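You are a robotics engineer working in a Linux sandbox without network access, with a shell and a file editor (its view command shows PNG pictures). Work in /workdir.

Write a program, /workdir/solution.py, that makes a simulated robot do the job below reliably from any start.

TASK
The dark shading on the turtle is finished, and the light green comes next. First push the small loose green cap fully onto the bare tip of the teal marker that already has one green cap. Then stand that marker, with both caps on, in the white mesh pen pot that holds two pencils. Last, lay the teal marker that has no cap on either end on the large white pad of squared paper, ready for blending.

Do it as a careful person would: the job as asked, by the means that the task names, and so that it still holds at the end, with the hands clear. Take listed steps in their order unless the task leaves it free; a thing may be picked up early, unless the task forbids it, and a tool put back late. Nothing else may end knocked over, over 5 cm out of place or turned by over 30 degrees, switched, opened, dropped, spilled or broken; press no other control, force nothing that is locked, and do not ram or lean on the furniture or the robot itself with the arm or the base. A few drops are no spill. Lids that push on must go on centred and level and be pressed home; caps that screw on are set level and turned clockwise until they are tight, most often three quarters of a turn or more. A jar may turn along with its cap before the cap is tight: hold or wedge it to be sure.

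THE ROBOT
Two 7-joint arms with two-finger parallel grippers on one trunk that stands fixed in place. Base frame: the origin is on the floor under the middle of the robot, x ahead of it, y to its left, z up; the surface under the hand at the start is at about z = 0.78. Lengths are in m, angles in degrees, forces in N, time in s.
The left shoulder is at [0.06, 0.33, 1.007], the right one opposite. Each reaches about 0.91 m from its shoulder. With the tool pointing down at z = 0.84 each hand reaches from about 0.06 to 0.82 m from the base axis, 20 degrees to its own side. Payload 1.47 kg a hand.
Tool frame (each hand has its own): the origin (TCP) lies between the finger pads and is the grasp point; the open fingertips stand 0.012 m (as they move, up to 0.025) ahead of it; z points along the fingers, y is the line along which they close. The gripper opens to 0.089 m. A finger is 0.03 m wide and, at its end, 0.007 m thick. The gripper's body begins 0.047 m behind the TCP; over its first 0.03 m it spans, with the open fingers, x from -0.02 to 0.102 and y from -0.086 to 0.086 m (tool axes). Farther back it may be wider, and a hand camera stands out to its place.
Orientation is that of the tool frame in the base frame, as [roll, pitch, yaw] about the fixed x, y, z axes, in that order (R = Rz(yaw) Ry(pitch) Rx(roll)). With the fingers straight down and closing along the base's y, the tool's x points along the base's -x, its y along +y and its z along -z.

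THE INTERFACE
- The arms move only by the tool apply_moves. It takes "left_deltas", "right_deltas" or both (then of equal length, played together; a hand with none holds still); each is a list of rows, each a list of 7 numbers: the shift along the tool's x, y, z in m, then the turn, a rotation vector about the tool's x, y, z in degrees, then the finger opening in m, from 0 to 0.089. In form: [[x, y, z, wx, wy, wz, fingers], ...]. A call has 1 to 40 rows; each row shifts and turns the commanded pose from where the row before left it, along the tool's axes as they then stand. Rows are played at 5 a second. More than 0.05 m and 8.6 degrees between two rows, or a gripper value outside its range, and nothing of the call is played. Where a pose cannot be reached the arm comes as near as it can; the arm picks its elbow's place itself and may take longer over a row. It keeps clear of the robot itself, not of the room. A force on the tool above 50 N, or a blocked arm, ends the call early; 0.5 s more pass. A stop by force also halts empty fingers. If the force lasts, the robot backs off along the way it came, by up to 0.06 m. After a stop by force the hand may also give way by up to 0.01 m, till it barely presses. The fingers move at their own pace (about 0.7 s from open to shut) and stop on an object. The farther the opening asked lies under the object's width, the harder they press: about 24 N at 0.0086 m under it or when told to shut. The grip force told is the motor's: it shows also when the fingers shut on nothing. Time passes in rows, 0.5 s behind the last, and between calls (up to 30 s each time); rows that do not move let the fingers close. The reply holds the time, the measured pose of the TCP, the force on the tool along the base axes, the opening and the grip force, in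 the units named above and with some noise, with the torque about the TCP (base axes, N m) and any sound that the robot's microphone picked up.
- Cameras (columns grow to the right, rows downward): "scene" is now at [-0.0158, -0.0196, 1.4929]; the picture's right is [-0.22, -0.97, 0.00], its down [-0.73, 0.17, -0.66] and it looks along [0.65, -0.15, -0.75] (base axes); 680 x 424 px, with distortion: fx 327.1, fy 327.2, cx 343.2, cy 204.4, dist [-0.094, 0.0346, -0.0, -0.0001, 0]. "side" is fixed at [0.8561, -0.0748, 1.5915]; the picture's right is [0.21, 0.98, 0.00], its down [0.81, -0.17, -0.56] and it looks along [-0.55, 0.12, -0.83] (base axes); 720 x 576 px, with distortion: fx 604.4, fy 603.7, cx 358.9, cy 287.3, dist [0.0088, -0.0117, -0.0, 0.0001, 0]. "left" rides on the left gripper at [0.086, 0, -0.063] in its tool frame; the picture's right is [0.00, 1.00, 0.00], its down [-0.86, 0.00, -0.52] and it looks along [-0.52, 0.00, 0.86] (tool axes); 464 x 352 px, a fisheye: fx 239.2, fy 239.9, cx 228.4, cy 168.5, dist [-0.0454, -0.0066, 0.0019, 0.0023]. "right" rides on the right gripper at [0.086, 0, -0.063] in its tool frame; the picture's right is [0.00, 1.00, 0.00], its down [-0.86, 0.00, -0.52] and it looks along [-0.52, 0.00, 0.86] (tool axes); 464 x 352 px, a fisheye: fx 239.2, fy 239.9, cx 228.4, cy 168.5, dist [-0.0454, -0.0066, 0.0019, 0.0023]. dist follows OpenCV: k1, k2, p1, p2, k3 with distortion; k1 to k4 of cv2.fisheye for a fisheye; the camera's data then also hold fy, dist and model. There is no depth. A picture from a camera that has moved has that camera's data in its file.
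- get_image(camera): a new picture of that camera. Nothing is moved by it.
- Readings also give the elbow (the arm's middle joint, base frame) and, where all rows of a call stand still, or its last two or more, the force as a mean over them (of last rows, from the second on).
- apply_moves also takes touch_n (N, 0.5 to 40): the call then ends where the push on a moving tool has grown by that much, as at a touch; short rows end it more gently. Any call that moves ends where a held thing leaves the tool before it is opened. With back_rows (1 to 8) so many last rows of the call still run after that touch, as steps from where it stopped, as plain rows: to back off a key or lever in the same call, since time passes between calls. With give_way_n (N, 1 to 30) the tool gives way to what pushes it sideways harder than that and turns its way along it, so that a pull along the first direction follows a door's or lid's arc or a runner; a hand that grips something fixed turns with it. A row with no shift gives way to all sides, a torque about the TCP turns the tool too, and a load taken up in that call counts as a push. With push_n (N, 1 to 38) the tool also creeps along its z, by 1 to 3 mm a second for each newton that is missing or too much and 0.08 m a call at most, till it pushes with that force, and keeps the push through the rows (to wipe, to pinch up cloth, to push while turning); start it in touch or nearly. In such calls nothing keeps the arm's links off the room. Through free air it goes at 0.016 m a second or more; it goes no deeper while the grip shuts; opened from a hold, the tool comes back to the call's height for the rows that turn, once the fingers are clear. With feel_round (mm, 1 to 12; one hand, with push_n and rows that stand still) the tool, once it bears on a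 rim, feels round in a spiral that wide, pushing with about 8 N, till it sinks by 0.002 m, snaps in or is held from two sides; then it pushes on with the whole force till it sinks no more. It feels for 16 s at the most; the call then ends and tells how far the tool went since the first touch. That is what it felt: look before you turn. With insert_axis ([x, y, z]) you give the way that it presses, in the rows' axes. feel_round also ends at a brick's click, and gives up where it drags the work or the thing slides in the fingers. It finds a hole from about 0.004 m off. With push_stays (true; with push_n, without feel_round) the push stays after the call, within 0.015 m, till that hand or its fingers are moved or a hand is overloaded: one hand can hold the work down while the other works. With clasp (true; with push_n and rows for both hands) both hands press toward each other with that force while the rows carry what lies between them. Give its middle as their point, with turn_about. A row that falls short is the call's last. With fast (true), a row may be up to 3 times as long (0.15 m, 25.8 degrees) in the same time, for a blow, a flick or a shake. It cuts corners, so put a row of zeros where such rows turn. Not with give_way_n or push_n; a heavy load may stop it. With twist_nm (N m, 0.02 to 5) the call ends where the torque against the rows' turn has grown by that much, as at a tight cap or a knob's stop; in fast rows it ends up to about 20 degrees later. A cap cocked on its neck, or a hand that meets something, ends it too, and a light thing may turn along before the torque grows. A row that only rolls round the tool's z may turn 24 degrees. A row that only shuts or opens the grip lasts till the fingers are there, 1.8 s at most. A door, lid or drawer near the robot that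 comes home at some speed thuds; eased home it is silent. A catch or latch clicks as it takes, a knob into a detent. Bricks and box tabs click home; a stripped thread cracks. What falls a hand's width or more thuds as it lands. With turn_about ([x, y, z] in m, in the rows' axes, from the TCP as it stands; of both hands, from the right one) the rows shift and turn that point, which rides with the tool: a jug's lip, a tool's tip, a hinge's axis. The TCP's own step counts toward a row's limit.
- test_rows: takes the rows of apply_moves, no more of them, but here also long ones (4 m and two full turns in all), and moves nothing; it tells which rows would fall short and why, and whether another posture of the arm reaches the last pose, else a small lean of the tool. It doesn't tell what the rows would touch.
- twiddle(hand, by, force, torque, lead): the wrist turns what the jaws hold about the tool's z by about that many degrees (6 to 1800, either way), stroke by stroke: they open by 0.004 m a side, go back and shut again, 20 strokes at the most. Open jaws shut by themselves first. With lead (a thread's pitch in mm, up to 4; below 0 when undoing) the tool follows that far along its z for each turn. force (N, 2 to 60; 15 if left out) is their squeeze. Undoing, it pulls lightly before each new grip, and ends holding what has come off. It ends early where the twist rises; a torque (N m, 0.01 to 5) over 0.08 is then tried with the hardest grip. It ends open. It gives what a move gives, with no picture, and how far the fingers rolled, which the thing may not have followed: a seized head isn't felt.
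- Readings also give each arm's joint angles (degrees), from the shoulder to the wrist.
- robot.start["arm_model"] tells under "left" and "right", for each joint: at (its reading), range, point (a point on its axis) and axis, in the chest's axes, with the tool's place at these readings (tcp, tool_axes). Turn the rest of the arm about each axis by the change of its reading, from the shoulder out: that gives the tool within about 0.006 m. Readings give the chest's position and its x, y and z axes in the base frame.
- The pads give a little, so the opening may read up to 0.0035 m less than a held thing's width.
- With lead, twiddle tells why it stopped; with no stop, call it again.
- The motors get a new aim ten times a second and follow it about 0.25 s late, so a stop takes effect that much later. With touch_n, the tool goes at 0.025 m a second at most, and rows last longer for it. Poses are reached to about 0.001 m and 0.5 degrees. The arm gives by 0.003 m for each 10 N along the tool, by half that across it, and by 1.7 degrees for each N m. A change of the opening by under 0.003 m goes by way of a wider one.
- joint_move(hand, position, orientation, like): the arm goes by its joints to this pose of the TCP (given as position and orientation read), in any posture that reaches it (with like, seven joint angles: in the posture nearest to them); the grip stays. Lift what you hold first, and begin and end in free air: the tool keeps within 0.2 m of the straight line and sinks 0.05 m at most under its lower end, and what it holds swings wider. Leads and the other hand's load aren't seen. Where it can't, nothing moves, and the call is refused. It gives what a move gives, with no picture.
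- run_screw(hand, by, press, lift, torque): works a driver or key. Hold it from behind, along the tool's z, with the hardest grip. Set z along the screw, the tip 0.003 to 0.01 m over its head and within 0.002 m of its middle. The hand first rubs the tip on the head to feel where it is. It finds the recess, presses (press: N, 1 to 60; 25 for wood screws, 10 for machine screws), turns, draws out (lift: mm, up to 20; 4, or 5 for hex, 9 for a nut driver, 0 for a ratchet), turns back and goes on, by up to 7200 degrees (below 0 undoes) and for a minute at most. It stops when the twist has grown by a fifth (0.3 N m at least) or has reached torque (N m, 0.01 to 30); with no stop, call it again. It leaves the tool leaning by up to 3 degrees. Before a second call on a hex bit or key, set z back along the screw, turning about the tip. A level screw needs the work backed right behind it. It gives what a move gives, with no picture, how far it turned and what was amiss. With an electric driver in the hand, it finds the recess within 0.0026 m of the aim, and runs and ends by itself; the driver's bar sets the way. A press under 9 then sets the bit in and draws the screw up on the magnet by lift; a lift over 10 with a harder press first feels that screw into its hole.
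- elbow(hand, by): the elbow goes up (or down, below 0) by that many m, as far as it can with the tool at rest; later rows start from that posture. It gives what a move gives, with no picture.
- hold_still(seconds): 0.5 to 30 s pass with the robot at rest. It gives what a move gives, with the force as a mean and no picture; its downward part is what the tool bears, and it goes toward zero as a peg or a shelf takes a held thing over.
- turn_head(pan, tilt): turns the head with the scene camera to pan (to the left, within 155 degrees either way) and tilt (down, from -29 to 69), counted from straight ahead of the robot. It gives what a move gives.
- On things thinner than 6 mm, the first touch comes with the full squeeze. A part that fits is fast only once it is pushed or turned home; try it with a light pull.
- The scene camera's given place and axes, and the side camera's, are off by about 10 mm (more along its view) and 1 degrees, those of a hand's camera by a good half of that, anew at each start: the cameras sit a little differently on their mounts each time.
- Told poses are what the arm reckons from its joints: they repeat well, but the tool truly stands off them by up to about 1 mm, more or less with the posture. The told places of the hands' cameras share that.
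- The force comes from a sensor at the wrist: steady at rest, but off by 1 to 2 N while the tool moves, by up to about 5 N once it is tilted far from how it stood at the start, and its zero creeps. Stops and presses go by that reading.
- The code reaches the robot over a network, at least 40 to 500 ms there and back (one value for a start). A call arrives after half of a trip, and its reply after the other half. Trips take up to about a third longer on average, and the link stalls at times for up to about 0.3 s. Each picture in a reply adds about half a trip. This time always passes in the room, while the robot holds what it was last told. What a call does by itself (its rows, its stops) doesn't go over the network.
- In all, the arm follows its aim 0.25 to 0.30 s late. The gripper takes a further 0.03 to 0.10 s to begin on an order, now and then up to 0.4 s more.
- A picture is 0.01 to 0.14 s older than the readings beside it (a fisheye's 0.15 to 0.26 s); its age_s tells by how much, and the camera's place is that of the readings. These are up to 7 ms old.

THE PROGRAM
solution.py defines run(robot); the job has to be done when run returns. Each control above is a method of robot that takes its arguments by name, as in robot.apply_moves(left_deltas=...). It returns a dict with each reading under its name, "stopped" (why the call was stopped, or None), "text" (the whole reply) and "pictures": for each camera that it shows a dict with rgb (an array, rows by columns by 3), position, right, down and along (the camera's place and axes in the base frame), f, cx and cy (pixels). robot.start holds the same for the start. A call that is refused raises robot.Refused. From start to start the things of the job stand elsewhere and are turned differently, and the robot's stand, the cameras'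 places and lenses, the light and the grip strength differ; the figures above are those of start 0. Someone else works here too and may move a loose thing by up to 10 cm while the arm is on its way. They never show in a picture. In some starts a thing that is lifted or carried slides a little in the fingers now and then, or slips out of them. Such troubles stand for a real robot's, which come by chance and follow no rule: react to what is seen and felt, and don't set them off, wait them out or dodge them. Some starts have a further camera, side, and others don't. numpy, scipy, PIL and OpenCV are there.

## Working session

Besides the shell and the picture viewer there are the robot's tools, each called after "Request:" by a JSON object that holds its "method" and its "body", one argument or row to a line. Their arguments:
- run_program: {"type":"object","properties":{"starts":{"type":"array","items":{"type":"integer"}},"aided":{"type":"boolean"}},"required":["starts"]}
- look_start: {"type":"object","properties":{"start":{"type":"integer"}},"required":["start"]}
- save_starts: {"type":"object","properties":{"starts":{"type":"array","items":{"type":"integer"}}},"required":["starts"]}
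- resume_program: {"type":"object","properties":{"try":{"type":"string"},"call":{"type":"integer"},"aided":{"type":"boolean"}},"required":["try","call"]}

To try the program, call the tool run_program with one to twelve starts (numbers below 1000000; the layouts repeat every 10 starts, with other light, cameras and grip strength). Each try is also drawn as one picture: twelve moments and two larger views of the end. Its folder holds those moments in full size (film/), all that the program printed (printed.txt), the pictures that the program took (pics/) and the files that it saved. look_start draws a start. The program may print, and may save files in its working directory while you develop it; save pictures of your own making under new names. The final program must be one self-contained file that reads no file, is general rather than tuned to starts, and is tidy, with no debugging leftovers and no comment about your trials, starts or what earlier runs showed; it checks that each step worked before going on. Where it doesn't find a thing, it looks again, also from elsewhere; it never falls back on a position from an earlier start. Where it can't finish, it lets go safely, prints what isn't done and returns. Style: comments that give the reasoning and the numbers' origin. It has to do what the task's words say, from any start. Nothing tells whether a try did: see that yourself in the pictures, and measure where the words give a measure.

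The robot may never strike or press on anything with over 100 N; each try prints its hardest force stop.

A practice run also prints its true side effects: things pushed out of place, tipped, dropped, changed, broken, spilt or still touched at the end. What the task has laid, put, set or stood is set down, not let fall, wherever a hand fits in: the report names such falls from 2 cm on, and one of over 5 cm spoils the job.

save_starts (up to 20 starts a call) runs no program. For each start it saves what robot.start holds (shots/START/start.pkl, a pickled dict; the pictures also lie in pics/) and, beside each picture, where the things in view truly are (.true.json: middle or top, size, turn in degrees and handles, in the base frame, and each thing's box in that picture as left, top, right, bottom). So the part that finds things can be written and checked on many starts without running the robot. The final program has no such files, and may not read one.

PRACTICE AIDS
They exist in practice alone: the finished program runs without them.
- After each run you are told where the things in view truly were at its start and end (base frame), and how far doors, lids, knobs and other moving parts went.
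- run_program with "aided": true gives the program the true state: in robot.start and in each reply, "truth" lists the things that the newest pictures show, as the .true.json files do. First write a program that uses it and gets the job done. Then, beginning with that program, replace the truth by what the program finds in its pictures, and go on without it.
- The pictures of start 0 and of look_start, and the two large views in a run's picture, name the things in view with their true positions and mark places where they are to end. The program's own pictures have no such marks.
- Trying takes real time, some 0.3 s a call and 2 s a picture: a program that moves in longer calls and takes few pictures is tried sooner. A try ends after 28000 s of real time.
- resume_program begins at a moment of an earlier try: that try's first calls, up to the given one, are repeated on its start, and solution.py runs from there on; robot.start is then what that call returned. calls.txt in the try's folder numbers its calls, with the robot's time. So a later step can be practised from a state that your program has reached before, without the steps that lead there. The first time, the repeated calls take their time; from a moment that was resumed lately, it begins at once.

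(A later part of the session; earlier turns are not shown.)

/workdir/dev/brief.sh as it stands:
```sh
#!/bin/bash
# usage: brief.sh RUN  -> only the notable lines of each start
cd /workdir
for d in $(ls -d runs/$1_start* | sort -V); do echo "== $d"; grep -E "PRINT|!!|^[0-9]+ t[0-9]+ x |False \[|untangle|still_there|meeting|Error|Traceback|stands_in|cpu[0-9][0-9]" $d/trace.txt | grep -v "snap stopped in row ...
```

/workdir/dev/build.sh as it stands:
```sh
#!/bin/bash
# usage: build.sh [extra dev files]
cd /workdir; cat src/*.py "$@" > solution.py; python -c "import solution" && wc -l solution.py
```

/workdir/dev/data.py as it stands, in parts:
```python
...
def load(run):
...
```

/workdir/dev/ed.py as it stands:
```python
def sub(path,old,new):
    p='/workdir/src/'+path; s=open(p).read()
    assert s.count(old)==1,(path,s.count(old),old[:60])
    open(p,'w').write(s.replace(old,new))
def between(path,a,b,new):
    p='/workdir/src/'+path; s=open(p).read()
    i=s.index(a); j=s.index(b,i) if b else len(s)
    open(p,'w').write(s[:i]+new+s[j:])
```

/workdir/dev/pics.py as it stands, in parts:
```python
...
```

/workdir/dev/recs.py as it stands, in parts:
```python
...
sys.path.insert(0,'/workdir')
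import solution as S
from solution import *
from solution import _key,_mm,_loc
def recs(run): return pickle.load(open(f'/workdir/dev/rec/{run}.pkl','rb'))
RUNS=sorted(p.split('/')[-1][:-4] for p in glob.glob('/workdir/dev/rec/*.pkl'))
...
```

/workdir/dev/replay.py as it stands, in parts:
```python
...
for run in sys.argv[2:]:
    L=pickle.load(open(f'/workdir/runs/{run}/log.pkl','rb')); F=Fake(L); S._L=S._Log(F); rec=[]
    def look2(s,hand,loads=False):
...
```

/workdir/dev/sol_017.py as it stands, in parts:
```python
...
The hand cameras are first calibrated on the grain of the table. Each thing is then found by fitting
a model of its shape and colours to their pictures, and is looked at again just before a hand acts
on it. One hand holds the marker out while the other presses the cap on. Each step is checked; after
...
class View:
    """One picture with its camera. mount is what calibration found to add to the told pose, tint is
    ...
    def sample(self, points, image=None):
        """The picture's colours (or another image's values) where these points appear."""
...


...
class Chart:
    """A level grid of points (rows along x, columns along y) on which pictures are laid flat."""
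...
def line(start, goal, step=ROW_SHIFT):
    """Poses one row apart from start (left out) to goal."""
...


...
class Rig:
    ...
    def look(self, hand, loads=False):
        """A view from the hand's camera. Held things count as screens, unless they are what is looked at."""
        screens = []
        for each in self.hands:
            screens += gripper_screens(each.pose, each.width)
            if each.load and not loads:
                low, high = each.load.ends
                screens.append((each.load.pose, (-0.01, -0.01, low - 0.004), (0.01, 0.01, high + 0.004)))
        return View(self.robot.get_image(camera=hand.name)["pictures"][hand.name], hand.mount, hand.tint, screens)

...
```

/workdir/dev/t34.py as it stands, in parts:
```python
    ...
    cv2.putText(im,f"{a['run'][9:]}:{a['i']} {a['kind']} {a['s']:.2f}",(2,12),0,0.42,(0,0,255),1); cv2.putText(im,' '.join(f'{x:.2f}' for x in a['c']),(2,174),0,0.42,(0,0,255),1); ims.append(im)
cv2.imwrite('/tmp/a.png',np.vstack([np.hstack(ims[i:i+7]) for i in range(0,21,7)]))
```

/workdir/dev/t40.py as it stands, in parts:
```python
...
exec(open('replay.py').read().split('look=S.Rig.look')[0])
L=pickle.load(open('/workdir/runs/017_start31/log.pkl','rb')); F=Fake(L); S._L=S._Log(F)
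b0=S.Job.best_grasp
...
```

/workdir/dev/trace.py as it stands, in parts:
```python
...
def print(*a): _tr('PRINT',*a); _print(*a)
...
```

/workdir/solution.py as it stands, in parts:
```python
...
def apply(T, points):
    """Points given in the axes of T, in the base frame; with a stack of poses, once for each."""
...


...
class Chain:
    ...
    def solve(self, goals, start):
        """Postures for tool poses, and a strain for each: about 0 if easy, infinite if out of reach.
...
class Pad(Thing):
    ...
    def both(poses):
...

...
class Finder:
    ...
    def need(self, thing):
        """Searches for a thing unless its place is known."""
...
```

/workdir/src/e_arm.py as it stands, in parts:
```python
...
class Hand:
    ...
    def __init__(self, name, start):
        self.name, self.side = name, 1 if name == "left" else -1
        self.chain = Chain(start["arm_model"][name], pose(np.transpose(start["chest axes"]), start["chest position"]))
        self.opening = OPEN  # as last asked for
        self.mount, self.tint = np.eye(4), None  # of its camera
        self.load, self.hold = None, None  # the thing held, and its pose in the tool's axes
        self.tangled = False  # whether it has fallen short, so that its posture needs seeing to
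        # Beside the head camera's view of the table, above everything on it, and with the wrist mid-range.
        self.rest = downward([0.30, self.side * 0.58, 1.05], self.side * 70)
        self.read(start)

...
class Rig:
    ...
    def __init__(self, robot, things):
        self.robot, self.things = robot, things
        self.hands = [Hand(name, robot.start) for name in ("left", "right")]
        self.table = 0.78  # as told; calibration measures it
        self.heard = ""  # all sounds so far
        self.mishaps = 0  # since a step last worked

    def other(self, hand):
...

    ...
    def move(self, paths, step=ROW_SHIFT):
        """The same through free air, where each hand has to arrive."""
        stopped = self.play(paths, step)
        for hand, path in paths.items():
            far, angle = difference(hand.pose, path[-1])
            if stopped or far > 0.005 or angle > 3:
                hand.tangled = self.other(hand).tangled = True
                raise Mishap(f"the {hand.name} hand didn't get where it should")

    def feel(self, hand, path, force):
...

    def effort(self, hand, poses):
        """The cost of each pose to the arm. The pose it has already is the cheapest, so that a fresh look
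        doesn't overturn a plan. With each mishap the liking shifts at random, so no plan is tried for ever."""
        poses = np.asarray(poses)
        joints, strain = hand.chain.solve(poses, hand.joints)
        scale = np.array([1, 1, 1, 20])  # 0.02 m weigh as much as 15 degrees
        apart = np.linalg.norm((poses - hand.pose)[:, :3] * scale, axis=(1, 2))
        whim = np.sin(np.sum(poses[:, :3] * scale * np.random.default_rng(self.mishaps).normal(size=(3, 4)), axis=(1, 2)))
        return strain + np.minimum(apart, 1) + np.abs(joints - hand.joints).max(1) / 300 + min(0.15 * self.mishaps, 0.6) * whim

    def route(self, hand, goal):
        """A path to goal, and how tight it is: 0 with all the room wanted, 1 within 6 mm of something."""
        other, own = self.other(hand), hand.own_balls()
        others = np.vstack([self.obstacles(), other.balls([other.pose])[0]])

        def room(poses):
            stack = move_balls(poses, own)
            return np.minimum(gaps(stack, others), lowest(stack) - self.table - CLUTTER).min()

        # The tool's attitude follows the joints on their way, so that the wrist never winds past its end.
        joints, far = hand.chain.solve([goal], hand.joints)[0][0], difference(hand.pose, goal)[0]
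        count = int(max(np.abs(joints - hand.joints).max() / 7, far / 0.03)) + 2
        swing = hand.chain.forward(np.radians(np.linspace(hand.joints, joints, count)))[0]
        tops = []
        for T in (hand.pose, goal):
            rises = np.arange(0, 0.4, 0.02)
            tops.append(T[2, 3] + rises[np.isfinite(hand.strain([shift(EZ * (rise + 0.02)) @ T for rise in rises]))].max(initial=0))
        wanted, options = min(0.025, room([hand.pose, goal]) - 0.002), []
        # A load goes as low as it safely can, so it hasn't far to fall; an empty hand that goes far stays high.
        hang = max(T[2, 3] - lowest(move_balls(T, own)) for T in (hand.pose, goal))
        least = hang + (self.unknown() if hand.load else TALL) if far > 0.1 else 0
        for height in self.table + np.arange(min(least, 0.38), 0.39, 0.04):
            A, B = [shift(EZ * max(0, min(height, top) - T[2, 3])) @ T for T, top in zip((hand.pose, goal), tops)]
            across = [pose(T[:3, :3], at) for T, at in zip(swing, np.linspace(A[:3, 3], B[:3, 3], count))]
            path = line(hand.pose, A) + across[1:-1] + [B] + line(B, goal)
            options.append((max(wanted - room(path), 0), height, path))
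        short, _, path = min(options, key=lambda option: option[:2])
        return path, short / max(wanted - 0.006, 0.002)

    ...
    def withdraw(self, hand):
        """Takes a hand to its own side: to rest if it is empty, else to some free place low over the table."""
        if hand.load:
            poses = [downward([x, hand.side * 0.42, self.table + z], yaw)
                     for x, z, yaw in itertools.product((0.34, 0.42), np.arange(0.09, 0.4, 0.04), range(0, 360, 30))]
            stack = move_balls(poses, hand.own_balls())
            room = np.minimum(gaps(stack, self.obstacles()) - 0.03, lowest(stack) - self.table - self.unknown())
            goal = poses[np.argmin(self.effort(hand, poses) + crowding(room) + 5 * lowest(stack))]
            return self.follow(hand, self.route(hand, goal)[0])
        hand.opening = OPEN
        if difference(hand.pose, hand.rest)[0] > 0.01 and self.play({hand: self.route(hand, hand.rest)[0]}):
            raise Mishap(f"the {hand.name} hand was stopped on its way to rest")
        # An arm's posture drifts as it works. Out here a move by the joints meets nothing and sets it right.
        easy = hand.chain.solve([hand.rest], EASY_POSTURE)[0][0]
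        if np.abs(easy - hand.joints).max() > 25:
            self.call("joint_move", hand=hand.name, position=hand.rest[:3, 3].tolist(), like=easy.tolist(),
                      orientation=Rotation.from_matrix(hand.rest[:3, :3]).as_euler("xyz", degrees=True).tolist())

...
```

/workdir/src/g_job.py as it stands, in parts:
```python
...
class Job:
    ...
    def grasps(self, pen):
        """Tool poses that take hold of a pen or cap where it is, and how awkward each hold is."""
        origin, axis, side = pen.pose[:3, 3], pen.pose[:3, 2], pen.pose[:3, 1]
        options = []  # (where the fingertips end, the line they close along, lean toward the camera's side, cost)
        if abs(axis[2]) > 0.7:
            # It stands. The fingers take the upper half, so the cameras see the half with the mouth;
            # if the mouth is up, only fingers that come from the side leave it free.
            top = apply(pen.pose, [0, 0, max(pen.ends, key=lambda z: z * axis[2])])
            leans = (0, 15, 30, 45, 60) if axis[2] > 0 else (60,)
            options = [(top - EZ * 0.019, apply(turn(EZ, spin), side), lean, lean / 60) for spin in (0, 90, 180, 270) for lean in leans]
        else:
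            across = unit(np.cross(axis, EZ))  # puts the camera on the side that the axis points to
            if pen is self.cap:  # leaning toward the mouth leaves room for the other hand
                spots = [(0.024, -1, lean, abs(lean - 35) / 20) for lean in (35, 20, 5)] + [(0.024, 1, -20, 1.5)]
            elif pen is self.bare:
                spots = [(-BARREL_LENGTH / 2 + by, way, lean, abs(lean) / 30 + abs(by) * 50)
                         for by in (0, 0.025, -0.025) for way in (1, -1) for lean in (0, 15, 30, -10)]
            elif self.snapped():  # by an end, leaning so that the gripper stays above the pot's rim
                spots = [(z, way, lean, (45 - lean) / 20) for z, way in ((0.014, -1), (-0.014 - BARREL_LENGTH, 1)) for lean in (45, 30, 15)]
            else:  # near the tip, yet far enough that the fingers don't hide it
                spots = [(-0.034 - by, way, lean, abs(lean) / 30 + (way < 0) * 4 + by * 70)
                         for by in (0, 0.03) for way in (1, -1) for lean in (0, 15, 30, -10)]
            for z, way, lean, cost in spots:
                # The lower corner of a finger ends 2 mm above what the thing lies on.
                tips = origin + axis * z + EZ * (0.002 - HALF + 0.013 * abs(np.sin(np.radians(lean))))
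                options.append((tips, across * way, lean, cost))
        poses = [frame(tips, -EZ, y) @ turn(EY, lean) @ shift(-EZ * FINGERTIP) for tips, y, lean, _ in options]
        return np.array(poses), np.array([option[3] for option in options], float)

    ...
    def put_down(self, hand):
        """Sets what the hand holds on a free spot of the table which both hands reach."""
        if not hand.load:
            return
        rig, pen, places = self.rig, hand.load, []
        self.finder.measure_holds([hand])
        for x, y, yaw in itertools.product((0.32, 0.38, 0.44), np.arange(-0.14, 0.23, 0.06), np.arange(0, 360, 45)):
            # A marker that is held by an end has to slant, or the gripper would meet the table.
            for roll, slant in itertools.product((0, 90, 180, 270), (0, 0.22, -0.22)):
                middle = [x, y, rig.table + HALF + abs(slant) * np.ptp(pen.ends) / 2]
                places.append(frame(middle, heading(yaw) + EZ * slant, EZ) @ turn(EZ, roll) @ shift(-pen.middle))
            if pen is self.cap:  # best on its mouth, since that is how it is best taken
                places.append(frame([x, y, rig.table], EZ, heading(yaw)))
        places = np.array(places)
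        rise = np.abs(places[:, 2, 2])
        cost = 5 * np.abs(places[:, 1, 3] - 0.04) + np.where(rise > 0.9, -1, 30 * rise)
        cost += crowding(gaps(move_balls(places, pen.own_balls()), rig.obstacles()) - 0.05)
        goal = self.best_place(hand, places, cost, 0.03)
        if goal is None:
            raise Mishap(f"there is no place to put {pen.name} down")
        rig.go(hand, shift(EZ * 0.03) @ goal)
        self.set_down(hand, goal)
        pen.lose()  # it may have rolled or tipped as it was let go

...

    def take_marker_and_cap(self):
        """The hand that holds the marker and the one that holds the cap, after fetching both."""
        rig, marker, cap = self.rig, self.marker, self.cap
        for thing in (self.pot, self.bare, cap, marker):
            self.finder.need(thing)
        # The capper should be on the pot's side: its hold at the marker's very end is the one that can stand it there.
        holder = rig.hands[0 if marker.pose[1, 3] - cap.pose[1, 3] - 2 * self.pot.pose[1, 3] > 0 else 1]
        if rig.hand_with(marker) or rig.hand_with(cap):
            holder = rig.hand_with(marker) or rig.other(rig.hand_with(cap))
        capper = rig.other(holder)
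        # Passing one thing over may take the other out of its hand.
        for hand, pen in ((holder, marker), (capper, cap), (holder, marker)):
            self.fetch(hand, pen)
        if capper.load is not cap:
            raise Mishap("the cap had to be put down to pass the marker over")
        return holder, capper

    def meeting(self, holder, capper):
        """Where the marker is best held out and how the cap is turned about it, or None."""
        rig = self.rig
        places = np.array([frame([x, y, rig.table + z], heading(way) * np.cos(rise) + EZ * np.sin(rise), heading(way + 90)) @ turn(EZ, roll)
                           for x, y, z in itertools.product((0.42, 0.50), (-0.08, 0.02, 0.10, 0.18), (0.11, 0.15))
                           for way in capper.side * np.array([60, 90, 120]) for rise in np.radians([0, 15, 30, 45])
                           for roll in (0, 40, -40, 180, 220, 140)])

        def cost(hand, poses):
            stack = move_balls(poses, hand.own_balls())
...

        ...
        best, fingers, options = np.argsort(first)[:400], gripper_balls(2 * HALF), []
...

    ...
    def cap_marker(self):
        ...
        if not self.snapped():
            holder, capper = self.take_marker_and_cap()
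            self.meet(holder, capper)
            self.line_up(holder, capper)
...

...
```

```bash
cd /workdir/dev && cat > t41.py <<'E'
import sys,pickle,numpy as np,cv2
sys.path.insert(0,'/workdir/dev'); import importlib.util
spec=importlib.util.spec_from_file_location('solution','/workdir/dev/sol_017.py'); S=importlib.util.module_from_spec(spec); sys.modules['solution']=S; spec.loader.exec_module(S)
ims=[]
for run in ('017_start30','017_start31','017_start32'):
    L=pickle.load(open(f'/workdir/runs/{run}/log.pkl','rb'))
    p=[r for n,k,r in L if n=='get_image' and k['camera']=='scene'][0]['pictures']['scene']
    v=S.View(p); C=S.Chart((0.0,-0.7),(0.95,0.7),0.78,0.0025)
    im=v.sample(C.points)[::-1,::-1,::-1].astype(np.uint8).copy()
    for x in np.arange(0.1,0.9,0.1):
        r=int((0.95-x)/0.0025); cv2.line(im,(0,r),(25,r),(0,255,255),1); cv2.putText(im,f'{x:.1f}',(28,r+4),0,0.4,(0,255,255),1)
    ims.append(im)
cv2.imwrite('/tmp/a.png',np.hstack(ims))
E
python3 t41.py
```

```text
(no output)
```

View /tmp/a.png

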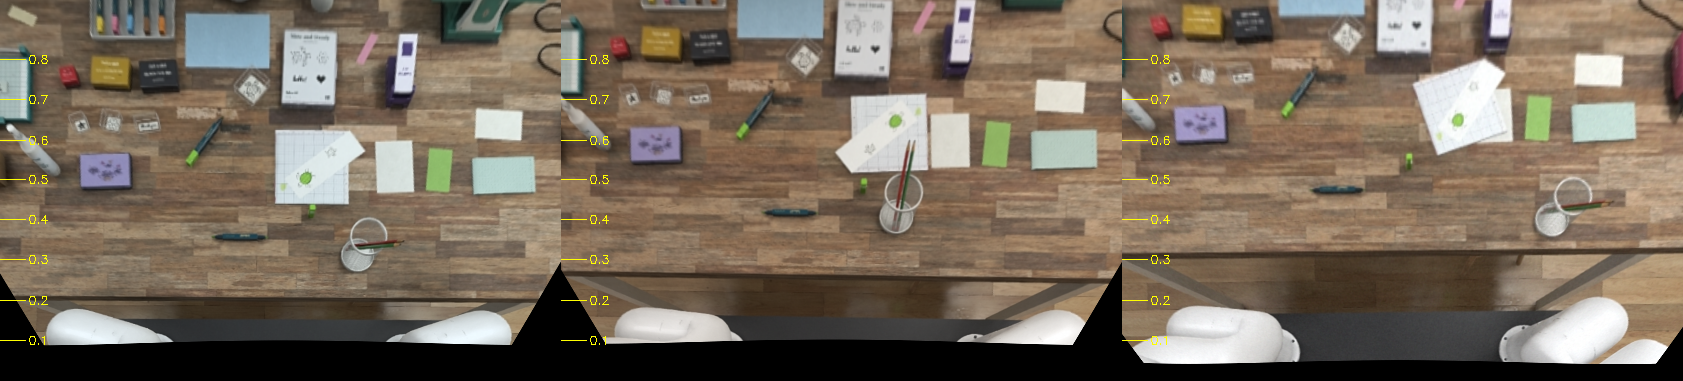

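```bash
cd /workdir && cut -c1-170 runs/017_start46/trace.txt | sed -n '13,22p;48,72p'; python3 dev/pics.py /tmp/a.png 1 3 017_start46:35,37,39
```

```text
26 t61 sight M True [(0.75,-0.0),(0.25,0.0)] [656.0,238.0,787.0] err[-1.3,-0.1,0.3] 0deg  
28 t68 sight M True [(0.96,0.37),(0.96,0.37)] [656.0,238.0,787.0] err[-1.5,0.1,0.3] 0deg  
30 t76 feel left 3 False left 0.7  [0.1, 0.2, 0.6]
32 t78 fingers left 0 0.0136
35 t83 sight C True [(0.92,0.47),(0.62,0.12)] [471.0,-30.0,798.0] err[0.5,-0.3,0.2] 0deg  
38 t94 feel right 3 False left 1.1  [0.2, -0.5, 0.0]
40 t96 fingers right 0 0.017
41 t98 fingers right 0.034 0.0341
42 t100 PRINT While capping the marker: the fingers missed the loose cap.
44 t102 sight C True [(0.96,0.0),(0.39,0.0)] [471.0,-30.0,798.0] err[0.3,0.2,0.2] 0deg  
92 t218 withdraw left
93 t225 withdraw right
94 t225 clue B [(0.49, 0.0), (0.49, -0.0)] ['[474.0,72.0]', '[473.0,70.0]'] true [492.0,110.0]
96 t231 sight B True [(0.73,0.0),(0.71,0.0)] [487.0,85.0,787.0] err[-4.9,-25.3,0.3] 180deg  
98 t238 sight B True [(0.66,0.35),(0.64,0.36)] [486.0,81.0,787.0] err[-5.6,-29.2,0.3] 0deg  
100 t247 feel left 3 False left 0.4  [-0.1, 0.0, 0.3]
102 t249 fingers left 0 0.0136
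105 t254 hold  B slid[0.7,0.1,-0.7] -0.3d err[-25.7,-16.4,0.6] 1deg
106 t254 sight pad True [(0.81,0.0),(0.43,0.0)] [645.0,-53.0,784.0] err[-1.5,-2.5,0.2] 0deg unclear 
108 t260 hold  B slid[-0.4,0.6,1.7] 0.4d err[19.4,-23.2,3.6] 1deg
109 t260 sight pad True [(0.73,0.42),(0.47,0.21)] [644.0,-50.0,784.0] err[-3.0,-0.3,0.2] 0deg  
110 t260 hold  B slid[-0.1,-0.0,0.3] -0.2d err[19.4,-23.1,2.3] 1deg
112 t271 feel left 2.5 True left 10.7  [-0.3, 0.2, 1.1]
113 t273 fingers left 0.025 0.0245
114 t275 PRINT While laying the other marker on the pad: the left hand can't get the marker without caps to the pad as it holds it.
116 t278 sight pad True [(0.77,0.0),(0.47,0.0)] [645.0,-50.0,784.0] err[-2.3,-0.2,0.2] 0deg  
118 t282 sight B True [(0.85,0.0),(0.82,0.0)] [439.0,39.0,787.0] err[29.6,-0.1,0.3] 0deg  
120 t290 sight B True [(0.84,0.42),(0.84,0.41)] [439.0,39.0,787.0] err[29.2,-0.2,0.3] 1deg  
122 t298 feel left 3 False left 1.4  [-0.1, 0.1, 0.7]
124 t301 fingers left 0 0.0136
127 t307 hold  B slid[-0.1,-0.3,0.1] -0.6d err[24.1,15.3,0.8] 2deg
128 t307 sight pad True [(0.83,0.38),(0.43,0.22)] [645.0,-50.0,784.0] err[-2.3,-0.2,0.2] 0deg  
131 t322 feel left 2.5 True left 8.5  [-0.1, 0.3, 1.0]
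132 t324 fingers left 0.025 0.0245
135 t330 sight pad True [(0.74,0.0),(0.48,0.0)] [645.0,-50.0,784.0] err[-2.3,0.0,0.2] 0deg  Traceback (most recent call last):
  File "/workdir/dev/pics.py", line 9, in <module>
    (cam,p),=L[i][2]['pictures'].items()
    ^^^^^^^^
ValueError: not enough values to unpack (expected 1, got 0)
```

```bash
cd /workdir && python3 - <<'E'
import pickle,glob,numpy as np
from scipy.spatial.transform import Rotation as R
out=[]
for d in sorted(glob.glob('runs/01[4-7]_start*')):
    L=pickle.load(open(d+'/log.pkl','rb'))
    c=[t for t in L[0][2]['truth'] if t['name']=='dark green brush tip cap' and 'centre' in t][0]['centre']
    for i,(n,kw,r) in enumerate(L):
        for h in('left','right'):
            rows=kw.get(h+'_deltas')
            if rows and len(rows)==3 and not np.any(rows) and np.linalg.norm(np.subtract(r[h+'_position'][:2],c[:2]))<0.03 and r[h+'_position'][2]<0.84:
                M=R.from_euler('xyz',r[h+'_orientation'],degrees=True).as_matrix(); a=(np.degrees(np.arctan2(M[1,1],M[0,1]))+45)%90-45
                out.append(f"{d[5:8]}_{d[14:]}:{a:.0f}/{np.degrees(np.arccos(-M[2,2])):.0f}/{r[h+'_gripper_width']*1e3:.1f}")
print(' '.join(out))
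E
python3 dev/pics.py /tmp/a.png 1 3 017_start46:24,35,39
```

```text
014_3:4/0/14.0 015_10:2/0/14.0 015_11:-11/0/13.6 015_12:-5/0/13.7 015_14:-11/0/13.6 015_15:-11/0/13.9 015_16:0/0/13.7 015_17:-10/0/13.7 015_18:-7/30/13.7 015_19:3/0/13.6 016_10:-1/0/13.6 016_10:-12/0/14.0 016_14:8/0/13.6 016_21:6/0/13.6 016_23:14/0/14.0 016_23:1/0/13.6 016_23:-0/0/13.6 016_23:1/0/13.6 016_23:1/0/13.6 016_23:0/0/13.6 016_23:0/0/13.2 016_23:-1/0/13.2 016_23:0/0/13.6 016_23:1/0/13.6 016_23:0/0/13.2 016_28:-1/45/13.5 016_29:-8/0/13.7 017_23:22/0/14.0 017_30:-8/0/14.1 017_31:-5/0/13.7 017_32:2/0/13.5 017_35:-6/0/13.6 017_37:6/1/13.7 017_46:14/0/17.0 017_46:34/0/13.6
```

```bash
cd /workdir/dev && python3 - <<'E'
from ed import *
sub('g_job.py','''                spots = [(0.024, -1, lean, abs(lean - 35) / 20) for lean in (35, 20, 5)] + [(0.024, 1, -20, 1.5)]
''','''                spots = [(0.024, way, lean, (35 + way * lean) / 20 + (way > 0) + 4 * (way * lean > 0))
                         for way in (1, -1) for lean in (35, 20, 5, -10, -20)]
''')
sub('g_job.py','''itertools.product((0.32, 0.38, 0.44), np.arange(-0.14, 0.23, 0.06), np.arange(0, 360, 45)):''',
 '''itertools.product(rig.middle - [0.01, 0.06, 0.11], np.arange(-0.14, 0.23, 0.06), np.arange(0, 360, 45)):''')
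sub('g_job.py','''cost = 5 * np.abs(places[:, 1, 3] - 0.04) + np.where''','''cost = 5 * np.linalg.norm(places[:, :2, 3] - [rig.middle, 0.04], axis=1) + np.where''')
sub('g_job.py','''itertools.product((0.42, 0.50), (-0.08,''','''itertools.product(rig.middle + [-0.01, 0.05], (-0.08,''')
sub('g_job.py','''    def take_marker_and_cap(self):
        """The hand that holds the marker and the one that holds the cap, after fetching both."""
        rig, marker, cap = self.rig, self.marker, self.cap
        for thing in (self.pot, self.bare, cap, marker):
            self.finder.need(thing)
''','''    def survey(self):
        """Finds the things that this step works with or round."""
        things = self.pot, self.bare, self.cap, self.marker
        for thing in things:
            self.finder.need(thing)
        if self.rig.middle is None:
            self.rig.middle = np.mean([apply(thing.pose, thing.middle)[0] for thing in things])

    def take_marker_and_cap(self):
        """The hand that holds the marker and the one that holds the cap, after fetching both."""
        rig, marker, cap = self.rig, self.marker, self.cap
''')
sub('g_job.py','''            holder, capper = self.take_marker_and_cap()
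''','''            self.survey()
            holder, capper = self.take_marker_and_cap()
''')
sub('g_job.py','rig.middle - [0.01, 0.06, 0.11]','rig.middle - np.array([0.01, 0.06, 0.11])')
sub('g_job.py','rig.middle + [-0.01, 0.05]','(rig.middle - 0.01, rig.middle + 0.05)')
sub('e_arm.py','''        self.heard = ""''','''        # The x amid the things as they are first found. Loads are handled about there, so that what
        # falls and rolls stays clear of the table's front edge and of the clutter at the back.
        self.middle = None
        self.heard = ""''')
sub('e_arm.py','itertools.product((0.34, 0.42), np.arange(0.09','itertools.product((self.middle - 0.08, self.middle), np.arange(0.09')
sub('e_arm.py','''        self.tangled = False  # whether it has fallen short, so that its posture needs seeing to
''','''        self.tangled = False  # whether it has just fallen short, so that its posture needs seeing to
        self.missed = []  # all poses that it has fallen short of
''')
sub('e_arm.py','''                hand.tangled = self.other(hand).tangled = True
''','''                hand.tangled = self.other(hand).tangled = True
                hand.missed.append(path[-1])
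''')
between('e_arm.py','    def effort(self','    def route(self','''    def effort(self, hand, poses):
        """The cost of each pose to the arm. The pose it has already is the cheapest, so that a fresh look
        doesn't overturn a plan. So that no plan is tried for ever, poses that it has fallen short of cost
        more, and with each mishap the liking shifts at random."""
        poses = np.asarray(poses)
        joints, cost = hand.chain.solve(poses, hand.joints)
        scale = np.array([1, 1, 1, 20])  # 0.02 m weigh as much as 15 degrees
        here, *missed = [np.minimum(np.linalg.norm((poses - T)[:, :3] * scale, axis=(1, 2)), 1) for T in [hand.pose] + hand.missed]
        cost += here + np.abs(joints - hand.joints).max(1) / 300 + sum(3 * (1 - apart) for apart in missed)
        whim = np.sin(np.sum(poses[:, :3] * scale * np.random.default_rng(self.mishaps).normal(size=(3, 4)), axis=(1, 2)))
        return cost + min(0.15 * self.mishaps, 0.6) * whim

''')
E
cat > f1.py <<'E'
_SALT=0; _DROPS=['C','C','C','M','M2','B']; _SHIFTS=['C','C','M','B','pad','pot']
E
cd /workdir && dev/build.sh dev/trace.py dev/faults.py dev/f1.py && cp solution.py dev/sol_018.py
```

```text
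1831 solution.py
```

Request:
{"method": "run_program", "body": {
  "starts": [31,42,44,48,53,59],
  "aided": true
}}

```text
start 31: the program ran to its end; ended at 308 s after 118 calls; force stops 0; side effects: none; picture: runs/018_start31/film.png
truly, at the start (base frame, m): dark green marker middle [0.671, 0.228, 0.786], turned -126.0 degrees; pen pot top [0.402, -0.113, 0.784], turned -4.0 degrees; light green marker middle [0.41, 0.165, 0.786], turned 0.0 degrees; grid paper pad middle [0.612, -0.093, 0.782], turned -88.0 degrees; pencil middle [0.418, -0.119, 0.857], turned -3.0 degrees; pencil middle [0.419, -0.109, 0.857], turned -4.0 degrees; pen pot middle [0.402, -0.113, 0.829], turned -4.0 degrees; dark green brush tip cap middle [0.47, -0.03, 0.797], turned -90.0 degrees; dark green fine tip cap middle [0.609, 0.272, 0.787], turned 54.0 degrees; white card panel middle [0.598, -0.245, 0.78], its own corners [[0.53, -0.2, 0.78], [0.533, -0.295, 0.78], [0.666, -0.29, 0.78], [0.663, -0.195, 0.78]], 100% lying open; turtle card strip middle [0.605, -0.06, 0.784], its own corners [[0.513, -0.001, 0.784], [0.646, -0.162, 0.784], [0.697, -0.12, 0.784], [0.564, 0.041, 0.784]], 100% lying open; stamp scrubber middle [0.575, 0.49, 0.786], turned -88.0 degrees; thanks stamp middle [0.695, 0.385, 0.789], turned -82.0 degrees; green card strip middle [0.59, -0.36, 0.78], its own corners [[0.538, -0.325, 0.78], [0.533, -0.385, 0.78], [0.642, -0.395, 0.78], [0.647, -0.335, 0.78]], 100% lying open
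truly, at the end (base frame, m): dark green marker middle [0.4, -0.133, 0.878], turned 84.0 degrees; light green marker middle [0.564, -0.1, 0.79], turned 37.0 degrees; grid paper pad middle [0.612, -0.093, 0.782], turned -88.0 degrees; spray button middle [0.58, 0.625, 0.892], slid to -0.0 (shut 0.0, open 0.006); stamp cleaner spray middle [0.58, 0.625, 0.83], turned -90.0 degrees; dotted embossing plate middle [0.575, -0.525, 0.783], turned -88.0 degrees; stamp scrubber middle [0.575, 0.49, 0.786], turned -88.0 degrees; gift box lid middle [0.575, 0.79, 0.816], turned -84.0 degrees; gift box middle [0.575, 0.79, 0.8], turned -84.0 degrees
truly, parts that move: spray button slides from 0 (shut) to 6 (open) mm: -0 at the start, -0 to -0 on the way, -0 at the end; square punch ram slides from 0 (shut) to 8 (open) mm: -0 at the start, -0 to -0 on the way, -0 at the end; square punch lever turns from 0 (shut) to 20 (open) degrees: -0 at the start, -0 to -0 on the way, -0 at the end; embossing machine crank turns from 0 (shut) to 360 (open) degrees: -0 at the start, -0 to -0 on the way, -0 at the end; turtle stamp case lid turns from 0 (shut) to 178 (open) degrees: -0 at the start, -0 to -0 on the way, -0 at the end
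While capping the marker: the loose cap slipped out of the fingers.
The job is done.

start 42: the program ran to its end; ended at 316 s after 120 calls; force stops 0; side effects: none; picture: runs/018_start42/film.png
truly, at the start (base frame, m): dark green marker middle [0.722, 0.228, 0.786], turned -126.0 degrees; pen pot top [0.379, -0.388, 0.784], turned -137.0 degrees; light green marker middle [0.46, 0.165, 0.786], turned 0.0 degrees; grid paper pad middle [0.666, -0.161, 0.782], turned 108.0 degrees; spray button middle [0.63, 0.625, 0.892], slid to -0.0 (shut 0.0, open 0.006); pencil middle [0.363, -0.396, 0.857], turned -136.0 degrees; pencil middle [0.37, -0.403, 0.857], turned -137.0 degrees; stamp cleaner spray middle [0.63, 0.625, 0.83], turned -90.0 degrees; pen pot middle [0.379, -0.388, 0.829], turned -137.0 degrees; gift box lid middle [0.625, 0.79, 0.816], turned -84.0 degrees; gift box middle [0.625, 0.79, 0.8], turned -84.0 degrees; stamp scrubber middle [0.625, 0.49, 0.786], turned -88.0 degrees; dark green brush tip cap middle [0.52, -0.03, 0.797], turned -90.0 degrees; white card panel middle [0.648, -0.245, 0.78], its own corners [[0.58, -0.2, 0.78], [0.583, -0.295, 0.78], [0.716, -0.29, 0.78], [0.713, -0.195, 0.78]], 100% lying open; star stamp middle [0.745, 0.555, 0.789], turned -70.0 degrees; green card strip middle [0.64, -0.36, 0.78], its own corners [[0.588, -0.325, 0.78], [0.583, -0.385, 0.78], [0.692, -0.395, 0.78], [0.697, -0.335, 0.78]], 100% lying open
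truly, at the end (base frame, m): dark green marker middle [0.365, -0.369, 0.848], turned -47.0 degrees; light green marker middle [0.701, -0.137, 0.79], turned -126.0 degrees; grid paper pad middle [0.666, -0.161, 0.782], turned 109.0 degrees; dark green fine tip cap middle [0.365, -0.369, 0.925], turned 133.0 degrees; pencil middle [0.37, -0.403, 0.857], turned -137.0 degrees; pencil middle [0.363, -0.396, 0.857], turned -136.0 degrees; pen pot middle [0.378, -0.388, 0.829], turned -137.0 degrees; dark green brush tip cap middle [0.365, -0.369, 0.801], turned 43.0 degrees; spray button middle [0.63, 0.625, 0.892], slid to -0.0 (shut 0.0, open 0.006); stamp cleaner spray middle [0.63, 0.625, 0.83], turned -90.0 degrees; dotted embossing plate middle [0.625, -0.525, 0.783], turned -88.0 degrees; stamp scrubber middle [0.625, 0.49, 0.786], turned -88.0 degrees; gift box lid middle [0.625, 0.79, 0.816], turned -84.0 degrees
truly, parts that move: spray button slides from 0 (shut) to 6 (open) mm: -0 at the start, -0 to -0 on the way, -0 at the end; square punch lever turns from 0 (shut) to 20 (open) degrees: -0 at the start, -0 to -0 on the way, -0 at the end; turtle stamp case lid turns from 0 (shut) to 178 (open) degrees: -0 at the start, -0 to -0 on the way, -0 at the end; square punch ram slides from 0 (shut) to 8 (open) mm: -0 at the start, -0 to -0 on the way, -0 at the end; embossing machine crank turns from 0 (shut) to 360 (open) degrees: -0 at the start, -0 to -0 on the way, -0 at the end
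While standing it in the pot: the marker with the green cap slipped out of the fingers.
The job is done.

start 44: the program ran to its end; ended at 323 s after 119 calls; force stops 0; side effects: none; picture: runs/018_start44/film.png
truly, at the start (base frame, m): dark green marker middle [0.722, 0.228, 0.786], turned -126.0 degrees; pen pot top [0.378, -0.079, 0.784], turned -62.0 degrees; light green marker middle [0.46, 0.165, 0.786], turned 0.0 degrees; grid paper pad middle [0.65, -0.008, 0.782], turned -92.0 degrees; pencil middle [0.381, -0.096, 0.857], turned -61.0 degrees; pencil middle [0.391, -0.091, 0.857], turned -62.0 degrees; pen pot middle [0.378, -0.079, 0.829], turned -62.0 degrees; spray button middle [0.63, 0.625, 0.892], slid to -0.0 (shut 0.0, open 0.006); dark green brush tip cap middle [0.52, -0.03, 0.797], turned -90.0 degrees; stamp cleaner spray middle [0.63, 0.625, 0.83], turned -90.0 degrees; gift box lid middle [0.625, 0.79, 0.816], turned -84.0 degrees; stamp scrubber middle [0.625, 0.49, 0.786], turned -88.0 degrees; gift box middle [0.625, 0.79, 0.8], turned -84.0 degrees; white card panel middle [0.648, -0.245, 0.78], its own corners [[0.58, -0.2, 0.78], [0.583, -0.295, 0.78], [0.716, -0.29, 0.78], [0.713, -0.195, 0.78]], 100% lying open; turtle card strip middle [0.645, 0.025, 0.784], its own corners [[0.558, 0.091, 0.784], [0.678, -0.08, 0.784], [0.732, -0.042, 0.784], [0.612, 0.129, 0.784]], 100% lying open
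truly, at the end (base frame, m): dark green marker middle [0.398, -0.064, 0.878], turned -60.0 degrees; pen pot top [0.378, -0.079, 0.784], turned -62.0 degrees; light green marker middle [0.603, -0.021, 0.79], turned 37.0 degrees; grid paper pad middle [0.647, -0.011, 0.782], turned -92.0 degrees; spray button middle [0.63, 0.625, 0.892], slid to -0.0 (shut 0.0, open 0.006); stamp cleaner spray middle [0.63, 0.625, 0.83], turned -90.0 degrees; dotted embossing plate middle [0.625, -0.525, 0.783], turned -88.0 degrees; stamp scrubber middle [0.625, 0.49, 0.786], turned -88.0 degrees; gift box lid middle [0.625, 0.79, 0.816], turned -84.0 degrees
truly, parts that move: spray button slides from 0 (shut) to 6 (open) mm: -0 at the start, -0 to -0 on the way, -0 at the end; square punch ram slides from 0 (shut) to 8 (open) mm: -0 at the start, -0 to -0 on the way, -0 at the end; square punch lever turns from 0 (shut) to 20 (open) degrees: -0 at the start, -0 to -0 on the way, -0 at the end; turtle stamp case lid turns from 0 (shut) to 178 (open) degrees: -0 at the start, -0 to -0 on the way, -0 at the end
While capping the marker: the loose cap slipped out of the fingers.
The job is done.

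start 48: the program ran to its end; ended at 284 s after 120 calls; force stops 0; side effects: none; picture: runs/018_start48/film.png
truly, at the start (base frame, m): dark green marker middle [0.721, 0.178, 0.786], turned -126.0 degrees; pen pot top [0.497, -0.145, 0.784], turned 6.0 degrees; light green marker middle [0.46, 0.115, 0.786], turned 0.0 degrees; grid paper pad middle [0.696, -0.008, 0.782], turned -92.0 degrees; pencil middle [0.513, -0.138, 0.857], turned 6.0 degrees; pencil middle [0.514, -0.149, 0.857], turned 6.0 degrees; pen pot middle [0.497, -0.145, 0.829], turned 6.0 degrees; dark green brush tip cap middle [0.52, -0.08, 0.797], turned -90.0 degrees; spray button middle [0.63, 0.575, 0.892], slid to -0.0 (shut 0.0, open 0.006); white card panel middle [0.648, -0.295, 0.78], its own corners [[0.58, -0.25, 0.78], [0.583, -0.345, 0.78], [0.716, -0.34, 0.78], [0.713, -0.245, 0.78]], 100% lying open; stamp cleaner spray middle [0.63, 0.575, 0.83], turned -90.0 degrees; turtle card strip middle [0.692, 0.025, 0.784], its own corners [[0.605, 0.092, 0.784], [0.724, -0.08, 0.784], [0.779, -0.042, 0.784], [0.66, 0.13, 0.784]], 100% lying open; gift box lid middle [0.625, 0.74, 0.816], turned -84.0 degrees; gift box middle [0.625, 0.74, 0.8], turned -84.0 degrees; green card strip middle [0.64, -0.41, 0.78], its own corners [[0.588, -0.375, 0.78], [0.583, -0.435, 0.78], [0.692, -0.445, 0.78], [0.697, -0.385, 0.78]], 100% lying open; stamp scrubber middle [0.625, 0.44, 0.786], turned -88.0 degrees
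truly, at the end (base frame, m): dark green marker middle [0.502, -0.168, 0.848], turned 6.0 degrees; pen pot top [0.497, -0.145, 0.784], turned 6.0 degrees; light green marker middle [0.651, -0.012, 0.79], turned 33.0 degrees; grid paper pad middle [0.697, -0.008, 0.782], turned -92.0 degrees; spray button middle [0.63, 0.575, 0.892], slid to -0.0 (shut 0.0, open 0.006); stamp cleaner spray middle [0.63, 0.575, 0.83], turned -90.0 degrees; dotted embossing plate middle [0.625, -0.575, 0.783], turned -88.0 degrees; gift box lid middle [0.625, 0.74, 0.816], turned -84.0 degrees; stamp scrubber middle [0.625, 0.44, 0.786], turned -88.0 degrees; gift box middle [0.625, 0.74, 0.8], turned -84.0 degrees
truly, parts that move: spray button slides from 0 (shut) to 6 (open) mm: -0 at the start, -0 to -0 on the way, -0 at the end; square punch ram slides from 0 (shut) to 8 (open) mm: -0 at the start, -0 to -0 on the way, -0 at the end; turtle stamp case lid turns from 0 (shut) to 178 (open) degrees: -0 at the start, -0 to -0 on the way, -0 at the end; square punch lever turns from 0 (shut) to 20 (open) degrees: -0 at the start, -0 to -0 on the way, -0 at the end
While standing it in the pot: the marker with the green cap slipped out of the fingers.
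The job is done.

start 53: the program ran to its end; ended at 245 s after 109 calls; force stops 0; side effects: none; picture: runs/018_start53/film.png
truly, at the start (base frame, m): dark green marker middle [0.672, 0.278, 0.786], turned -126.0 degrees; pen pot top [0.467, -0.246, 0.784], turned -1.0 degrees; light green marker middle [0.41, 0.215, 0.786], turned 0.0 degrees; grid paper pad middle [0.604, 0.0, 0.782], turned -3.0 degrees; pencil middle [0.484, -0.241, 0.857], turned -2.0 degrees; pencil middle [0.483, -0.252, 0.857], turned -1.0 degrees; pen pot middle [0.467, -0.246, 0.829], turned -1.0 degrees; dark green brush tip cap middle [0.47, 0.02, 0.797], turned -90.0 degrees; white card panel middle [0.598, -0.195, 0.78], its own corners [[0.53, -0.15, 0.78], [0.533, -0.245, 0.78], [0.666, -0.24, 0.78], [0.663, -0.145, 0.78]], 100% lying open; turtle card strip middle [0.571, -0.004, 0.784], its own corners [[0.502, -0.09, 0.784], [0.676, 0.026, 0.784], [0.639, 0.082, 0.784], [0.466, -0.035, 0.784]], 100% lying open; green card strip middle [0.59, -0.31, 0.78], its own corners [[0.538, -0.275, 0.78], [0.533, -0.335, 0.78], [0.642, -0.345, 0.78], [0.647, -0.285, 0.78]], 100% lying open; dark green fine tip cap middle [0.609, 0.322, 0.787], turned 54.0 degrees; square punch lever middle [0.804, -0.2, 0.833], turned to -0.0 degrees (shut 0.0, open 20.0); square punch middle [0.805, -0.2, 0.803], turned -90.0 degrees; stamp scrubber middle [0.575, 0.54, 0.786], turned -88.0 degrees; thanks stamp middle [0.695, 0.435, 0.789], turned -82.0 degrees
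truly, at the end (base frame, m): dark green marker middle [0.468, -0.223, 0.878], turned 180.0 degrees; pen pot top [0.467, -0.246, 0.784], turned -1.0 degrees; light green marker middle [0.629, -0.032, 0.79], turned -59.0 degrees; grid paper pad middle [0.604, 0.0, 0.782], turned -3.0 degrees; spray button middle [0.58, 0.675, 0.892], slid to -0.0 (shut 0.0, open 0.006); stamp cleaner spray middle [0.58, 0.675, 0.83], turned -90.0 degrees; stamp scrubber middle [0.575, 0.54, 0.786], turned -88.0 degrees; dotted embossing plate middle [0.575, -0.475, 0.783], turned -88.0 degrees; dark green brush tip cap middle [0.468, -0.223, 0.925], turned 90.0 degrees; pencil middle [0.483, -0.252, 0.857], turned -1.0 degrees; pencil middle [0.484, -0.242, 0.857], turned -2.0 degrees; pen pot middle [0.467, -0.246, 0.829], turned -1.0 degrees; gift box lid middle [0.575, 0.84, 0.816], turned -84.0 degrees
truly, parts that move: square punch lever turns from 0 (shut) to 20 (open) degrees: -0 at the start, -0 to -0 on the way, -0 at the end; spray button slides from 0 (shut) to 6 (open) mm: -0 at the start, -0 to -0 on the way, -0 at the end; square punch ram slides from 0 (shut) to 8 (open) mm: -0 at the start, -0 to -0 on the way, -0 at the end; turtle stamp case lid turns from 0 (shut) to 178 (open) degrees: -0 at the start, -0 to -0 on the way, -0 at the end; heat tool switch slides from 0 (shut) to 10 (open) mm: 0 at the start, 0 to 0 on the way, 0 at the end
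While capping the marker: the marker with the green cap slipped out of the fingers.
The job is done.

start 59: the program ran to its end; ended at 322 s after 127 calls; force stops 0; side effects: none; picture: runs/018_start59/film.png
truly, at the start (base frame, m): dark green marker middle [0.622, 0.178, 0.786], turned -126.0 degrees; pen pot top [0.291, -0.125, 0.784], turned -154.0 degrees; light green marker middle [0.36, 0.115, 0.786], turned 0.0 degrees; grid paper pad middle [0.546, -0.04, 0.782], turned 6.0 degrees; pencil middle [0.278, -0.137, 0.857], turned -155.0 degrees; pencil middle [0.274, -0.127, 0.857], turned -154.0 degrees; pen pot middle [0.291, -0.125, 0.829], turned -154.0 degrees; dark green brush tip cap middle [0.42, -0.08, 0.797], turned -90.0 degrees; dark green fine tip cap middle [0.559, 0.222, 0.787], turned 54.0 degrees; white card panel middle [0.548, -0.295, 0.78], its own corners [[0.48, -0.25, 0.78], [0.483, -0.345, 0.78], [0.616, -0.34, 0.78], [0.613, -0.245, 0.78]], 100% lying open; turtle card strip middle [0.514, -0.049, 0.784], its own corners [[0.46, -0.145, 0.784], [0.613, -0.002, 0.784], [0.568, 0.046, 0.784], [0.415, -0.097, 0.784]], 100% lying open; green card strip middle [0.54, -0.41, 0.78], its own corners [[0.488, -0.375, 0.78], [0.483, -0.435, 0.78], [0.592, -0.445, 0.78], [0.597, -0.385, 0.78]], 100% lying open; thanks stamp middle [0.645, 0.335, 0.789], turned -82.0 degrees; stamp scrubber middle [0.525, 0.44, 0.786], turned -88.0 degrees; square punch lever middle [0.754, -0.3, 0.833], turned to -0.0 degrees (shut 0.0, open 20.0); turtle stamp middle [0.744, 0.071, 0.789], turned -40.0 degrees
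truly, at the end (base frame, m): dark green marker middle [0.286, -0.102, 0.878], turned 24.0 degrees; pen pot top [0.291, -0.125, 0.784], turned -154.0 degrees; light green marker middle [0.579, -0.065, 0.79], turned -49.0 degrees; grid paper pad middle [0.546, -0.04, 0.782], turned 6.0 degrees; spray button middle [0.53, 0.575, 0.892], slid to -0.0 (shut 0.0, open 0.006); stamp cleaner spray middle [0.53, 0.575, 0.83], turned -90.0 degrees; dotted embossing plate middle [0.525, -0.575, 0.783], turned -88.0 degrees; gift box lid middle [0.525, 0.74, 0.816], turned -84.0 degrees; stamp scrubber middle [0.525, 0.44, 0.786], turned -88.0 degrees; gift box middle [0.525, 0.74, 0.8], turned -84.0 degrees; green card strip middle [0.54, -0.41, 0.78], its own corners [[0.488, -0.375, 0.78], [0.483, -0.435, 0.78], [0.592, -0.445, 0.78], [0.597, -0.385, 0.78]], 100% lying open; star stamp middle [0.645, 0.505, 0.789], turned -70.0 degrees
truly, parts that move: square punch lever turns from 0 (shut) to 20 (open) degrees: -0 at the start, -0 to -0 on the way, -0 at the end; spray button slides from 0 (shut) to 6 (open) mm: -0 at the start, -0 to -0 on the way, -0 at the end; square punch ram slides from 0 (shut) to 8 (open) mm: -0 at the start, -0 to -0 on the way, -0 at the end; embossing machine crank turns from 0 (shut) to 360 (open) degrees: -0 at the start, -0 to -0 on the way, -0 at the end; turtle stamp case lid turns from 0 (shut) to 178 (open) degrees: -0 at the start, -0 to -0 on the way, -0 at the end
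While capping the marker: the loose cap slipped out of the fingers.
The job is done.
```

```bash
cd /workdir && dev/brief.sh 018 | cut -c1-140; grep -n "feel\|fingers" runs/018_start44/trace.txt | cut -c1-130
```

```text
== runs/018_start31
34 t84 PRINT FAULT shift C [4.0,24.0,0.0]
43 t104 meeting left ('[536.0,-80.0,890.0]', [0.48, -0.84, 0.26]) cpu0.6
44 t108 PRINT FAULT drop C [548.0,-117.0,893.0]
46 t112 PRINT While capping the marker: the loose cap slipped out of the fingers.
60 t150 meeting left ('[476.0,180.0,890.0]', [-0.48, -0.84, 0.26]) cpu0.6
84 t203 sight pot False [] TRUE [402.0,-113.0,780.0]   
97 t248 stands_in True err[0.7,2.8,-5.7] 9deg
== runs/018_start42
23 t55 sight C False [(0.71,0.0),(0.71,0.0)]    
29 t72 sight C False [(0.6,-0.0),(0.59,0.0)]    
32 t78 sight C False [(0.74,0.0),(0.73,0.0)]    
36 t88 PRINT FAULT shift M [11.0,-20.0,0.0]
50 t123 meeting left ('[567.0,-80.0,890.0]', [0.0, -0.97, 0.26]) cpu0.8
68 t169 PRINT FAULT drop M2 [420.0,-350.0,1050.0]
69 t171 !! thud  
70 t174 PRINT While standing it in the pot: the marker with the green cap slipped out of the fingers.
76 t191 stands_in False 
88 t219 sight pot False [] TRUE [378.0,-388.0,780.0]   
100 t253 stands_in True err[-3.0,0.7,0.4] 177deg
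== runs/018_start44
39 t100 meeting left ('[506.0,-80.0,890.0]', [0.48, -0.84, 0.26]) cpu0.7
40 t103 PRINT FAULT drop C [517.0,-71.0,847.0]
42 t108 PRINT While capping the marker: the loose cap slipped out of the fingers.
48 t121 sight pot False [(0.23,0.2)] TRUE [378.0,-79.0,780.0]  unclear 
53 t133 meeting left ('[566.0,-80.0,890.0]', [-0.48, -0.84, 0.26]) cpu0.7
72 t172 PRINT FAULT shift pot [-55.0,-53.0,0.0]
76 t186 sight pot False [] TRUE [378.0,-79.0,780.0]  unclear 
85 t215 sight pot False [] TRUE [378.0,-79.0,780.0]   
98 t266 stands_in True err[-0.8,1.0,-0.7] 3deg
== runs/018_start48
25 t56 PRINT FAULT shift M [-15.0,-44.0,0.0]
43 t98 meeting left ('[597.0,20.0,930.0]', [0.43, -0.75, 0.5]) cpu0.6
62 t138 PRINT FAULT drop M2 [586.0,19.0,1057.0]
63 t139 !! thud, thud  
64 t145 PRINT While standing it in the pot: the marker with the green cap slipped out of the fingers.
70 t157 stands_in False 
72 t159 sight M False [] TRUE [668.0,26.0,791.0]   
87 t194 sight pot False [(0.21,0.32)] TRUE [497.0,-145.0,780.0]   
98 t221 stands_in True err[-4.6,1.8,-6.9] 166deg
== runs/018_start53
25 t47 PRINT FAULT shift M [18.0,-24.0,0.0]
41 t80 meeting left ('[491.0,180.0,930.0]', [0.35, -0.61, 0.71]) cpu0.8
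44 t87 PRINT FAULT drop M [635.0,240.0,868.0]
46 t92 PRINT While capping the marker: the marker with the green cap slipped out of the fingers.
58 t120 meeting left ('[491.0,180.0,890.0]', [0.48, -0.84, 0.26]) cpu0.8
88 t191 stands_in True err[0.7,0.6,0.6] 1deg
== runs/018_start59
22 t49 sight C False [(0.73,0.0),(0.72,0.0)]    
29 t68 sight C False [(0.59,-0.0),(0.57,0.0)]    
48 t113 meeting left ('[469.0,-80.0,890.0]', [0.48, -0.84, 0.26]) cpu0.7
49 t118 PRINT FAULT drop C [474.0,-119.0,882.0]
51 t122 PRINT While capping the marker: the loose cap slipped out of the fingers.
65 t157 meeting left ('[409.0,180.0,890.0]', [-0.48, -0.84, 0.26]) cpu0.7
85 t203 sight pot False [] TRUE [291.0,-125.0,780.0]  unclear 
101 t255 stands_in True err[3.4,-6.3,-1.8] 5deg
110 t280 PRINT FAULT shift pad [-73.0,10.0,0.0]
116 t289 sight pot False [(0.27,0.31)] TRUE [291.0,-125.0,780.0]   
14:29 t78 feel left 3 False left 0.9  [-0.7, 0.3, 0.0]
15:31 t81 fingers left 0 0.0137
18:36 t95 feel right 3 False left 1.2  [0.1, 0.1, 0.2]
19:38 t98 fingers right 0 0.0137
22:42 t108 PRINT While capping the marker: the loose cap slipped out of the fingers.
27:50 t129 feel right 3 False left 1.7  [-0.4, -0.3, 2.9]
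28:52 t131 fingers right 0 0.0137
33:67 t163 feel right 3 True left 3.3 gap [0.7,0.6,2.1] [-0.2, 0.0, 0.6]
35:69 t170 fingers left 0.025 0.0252
51:94 t257 feel right 2.5 True left 8.7  [-0.9, 0.0, 0.7]
52:95 t259 fingers right 0.025 0.0252
57:104 t286 feel right 3 False left 0.9  [-0.6, 0.3, 0.3]
58:106 t288 fingers right 0 0.0131
61:113 t308 feel right 2.5 True left 10.3  [-0.2, 0.1, 0.9]
62:114 t309 fingers right 0.025 0.0252
```

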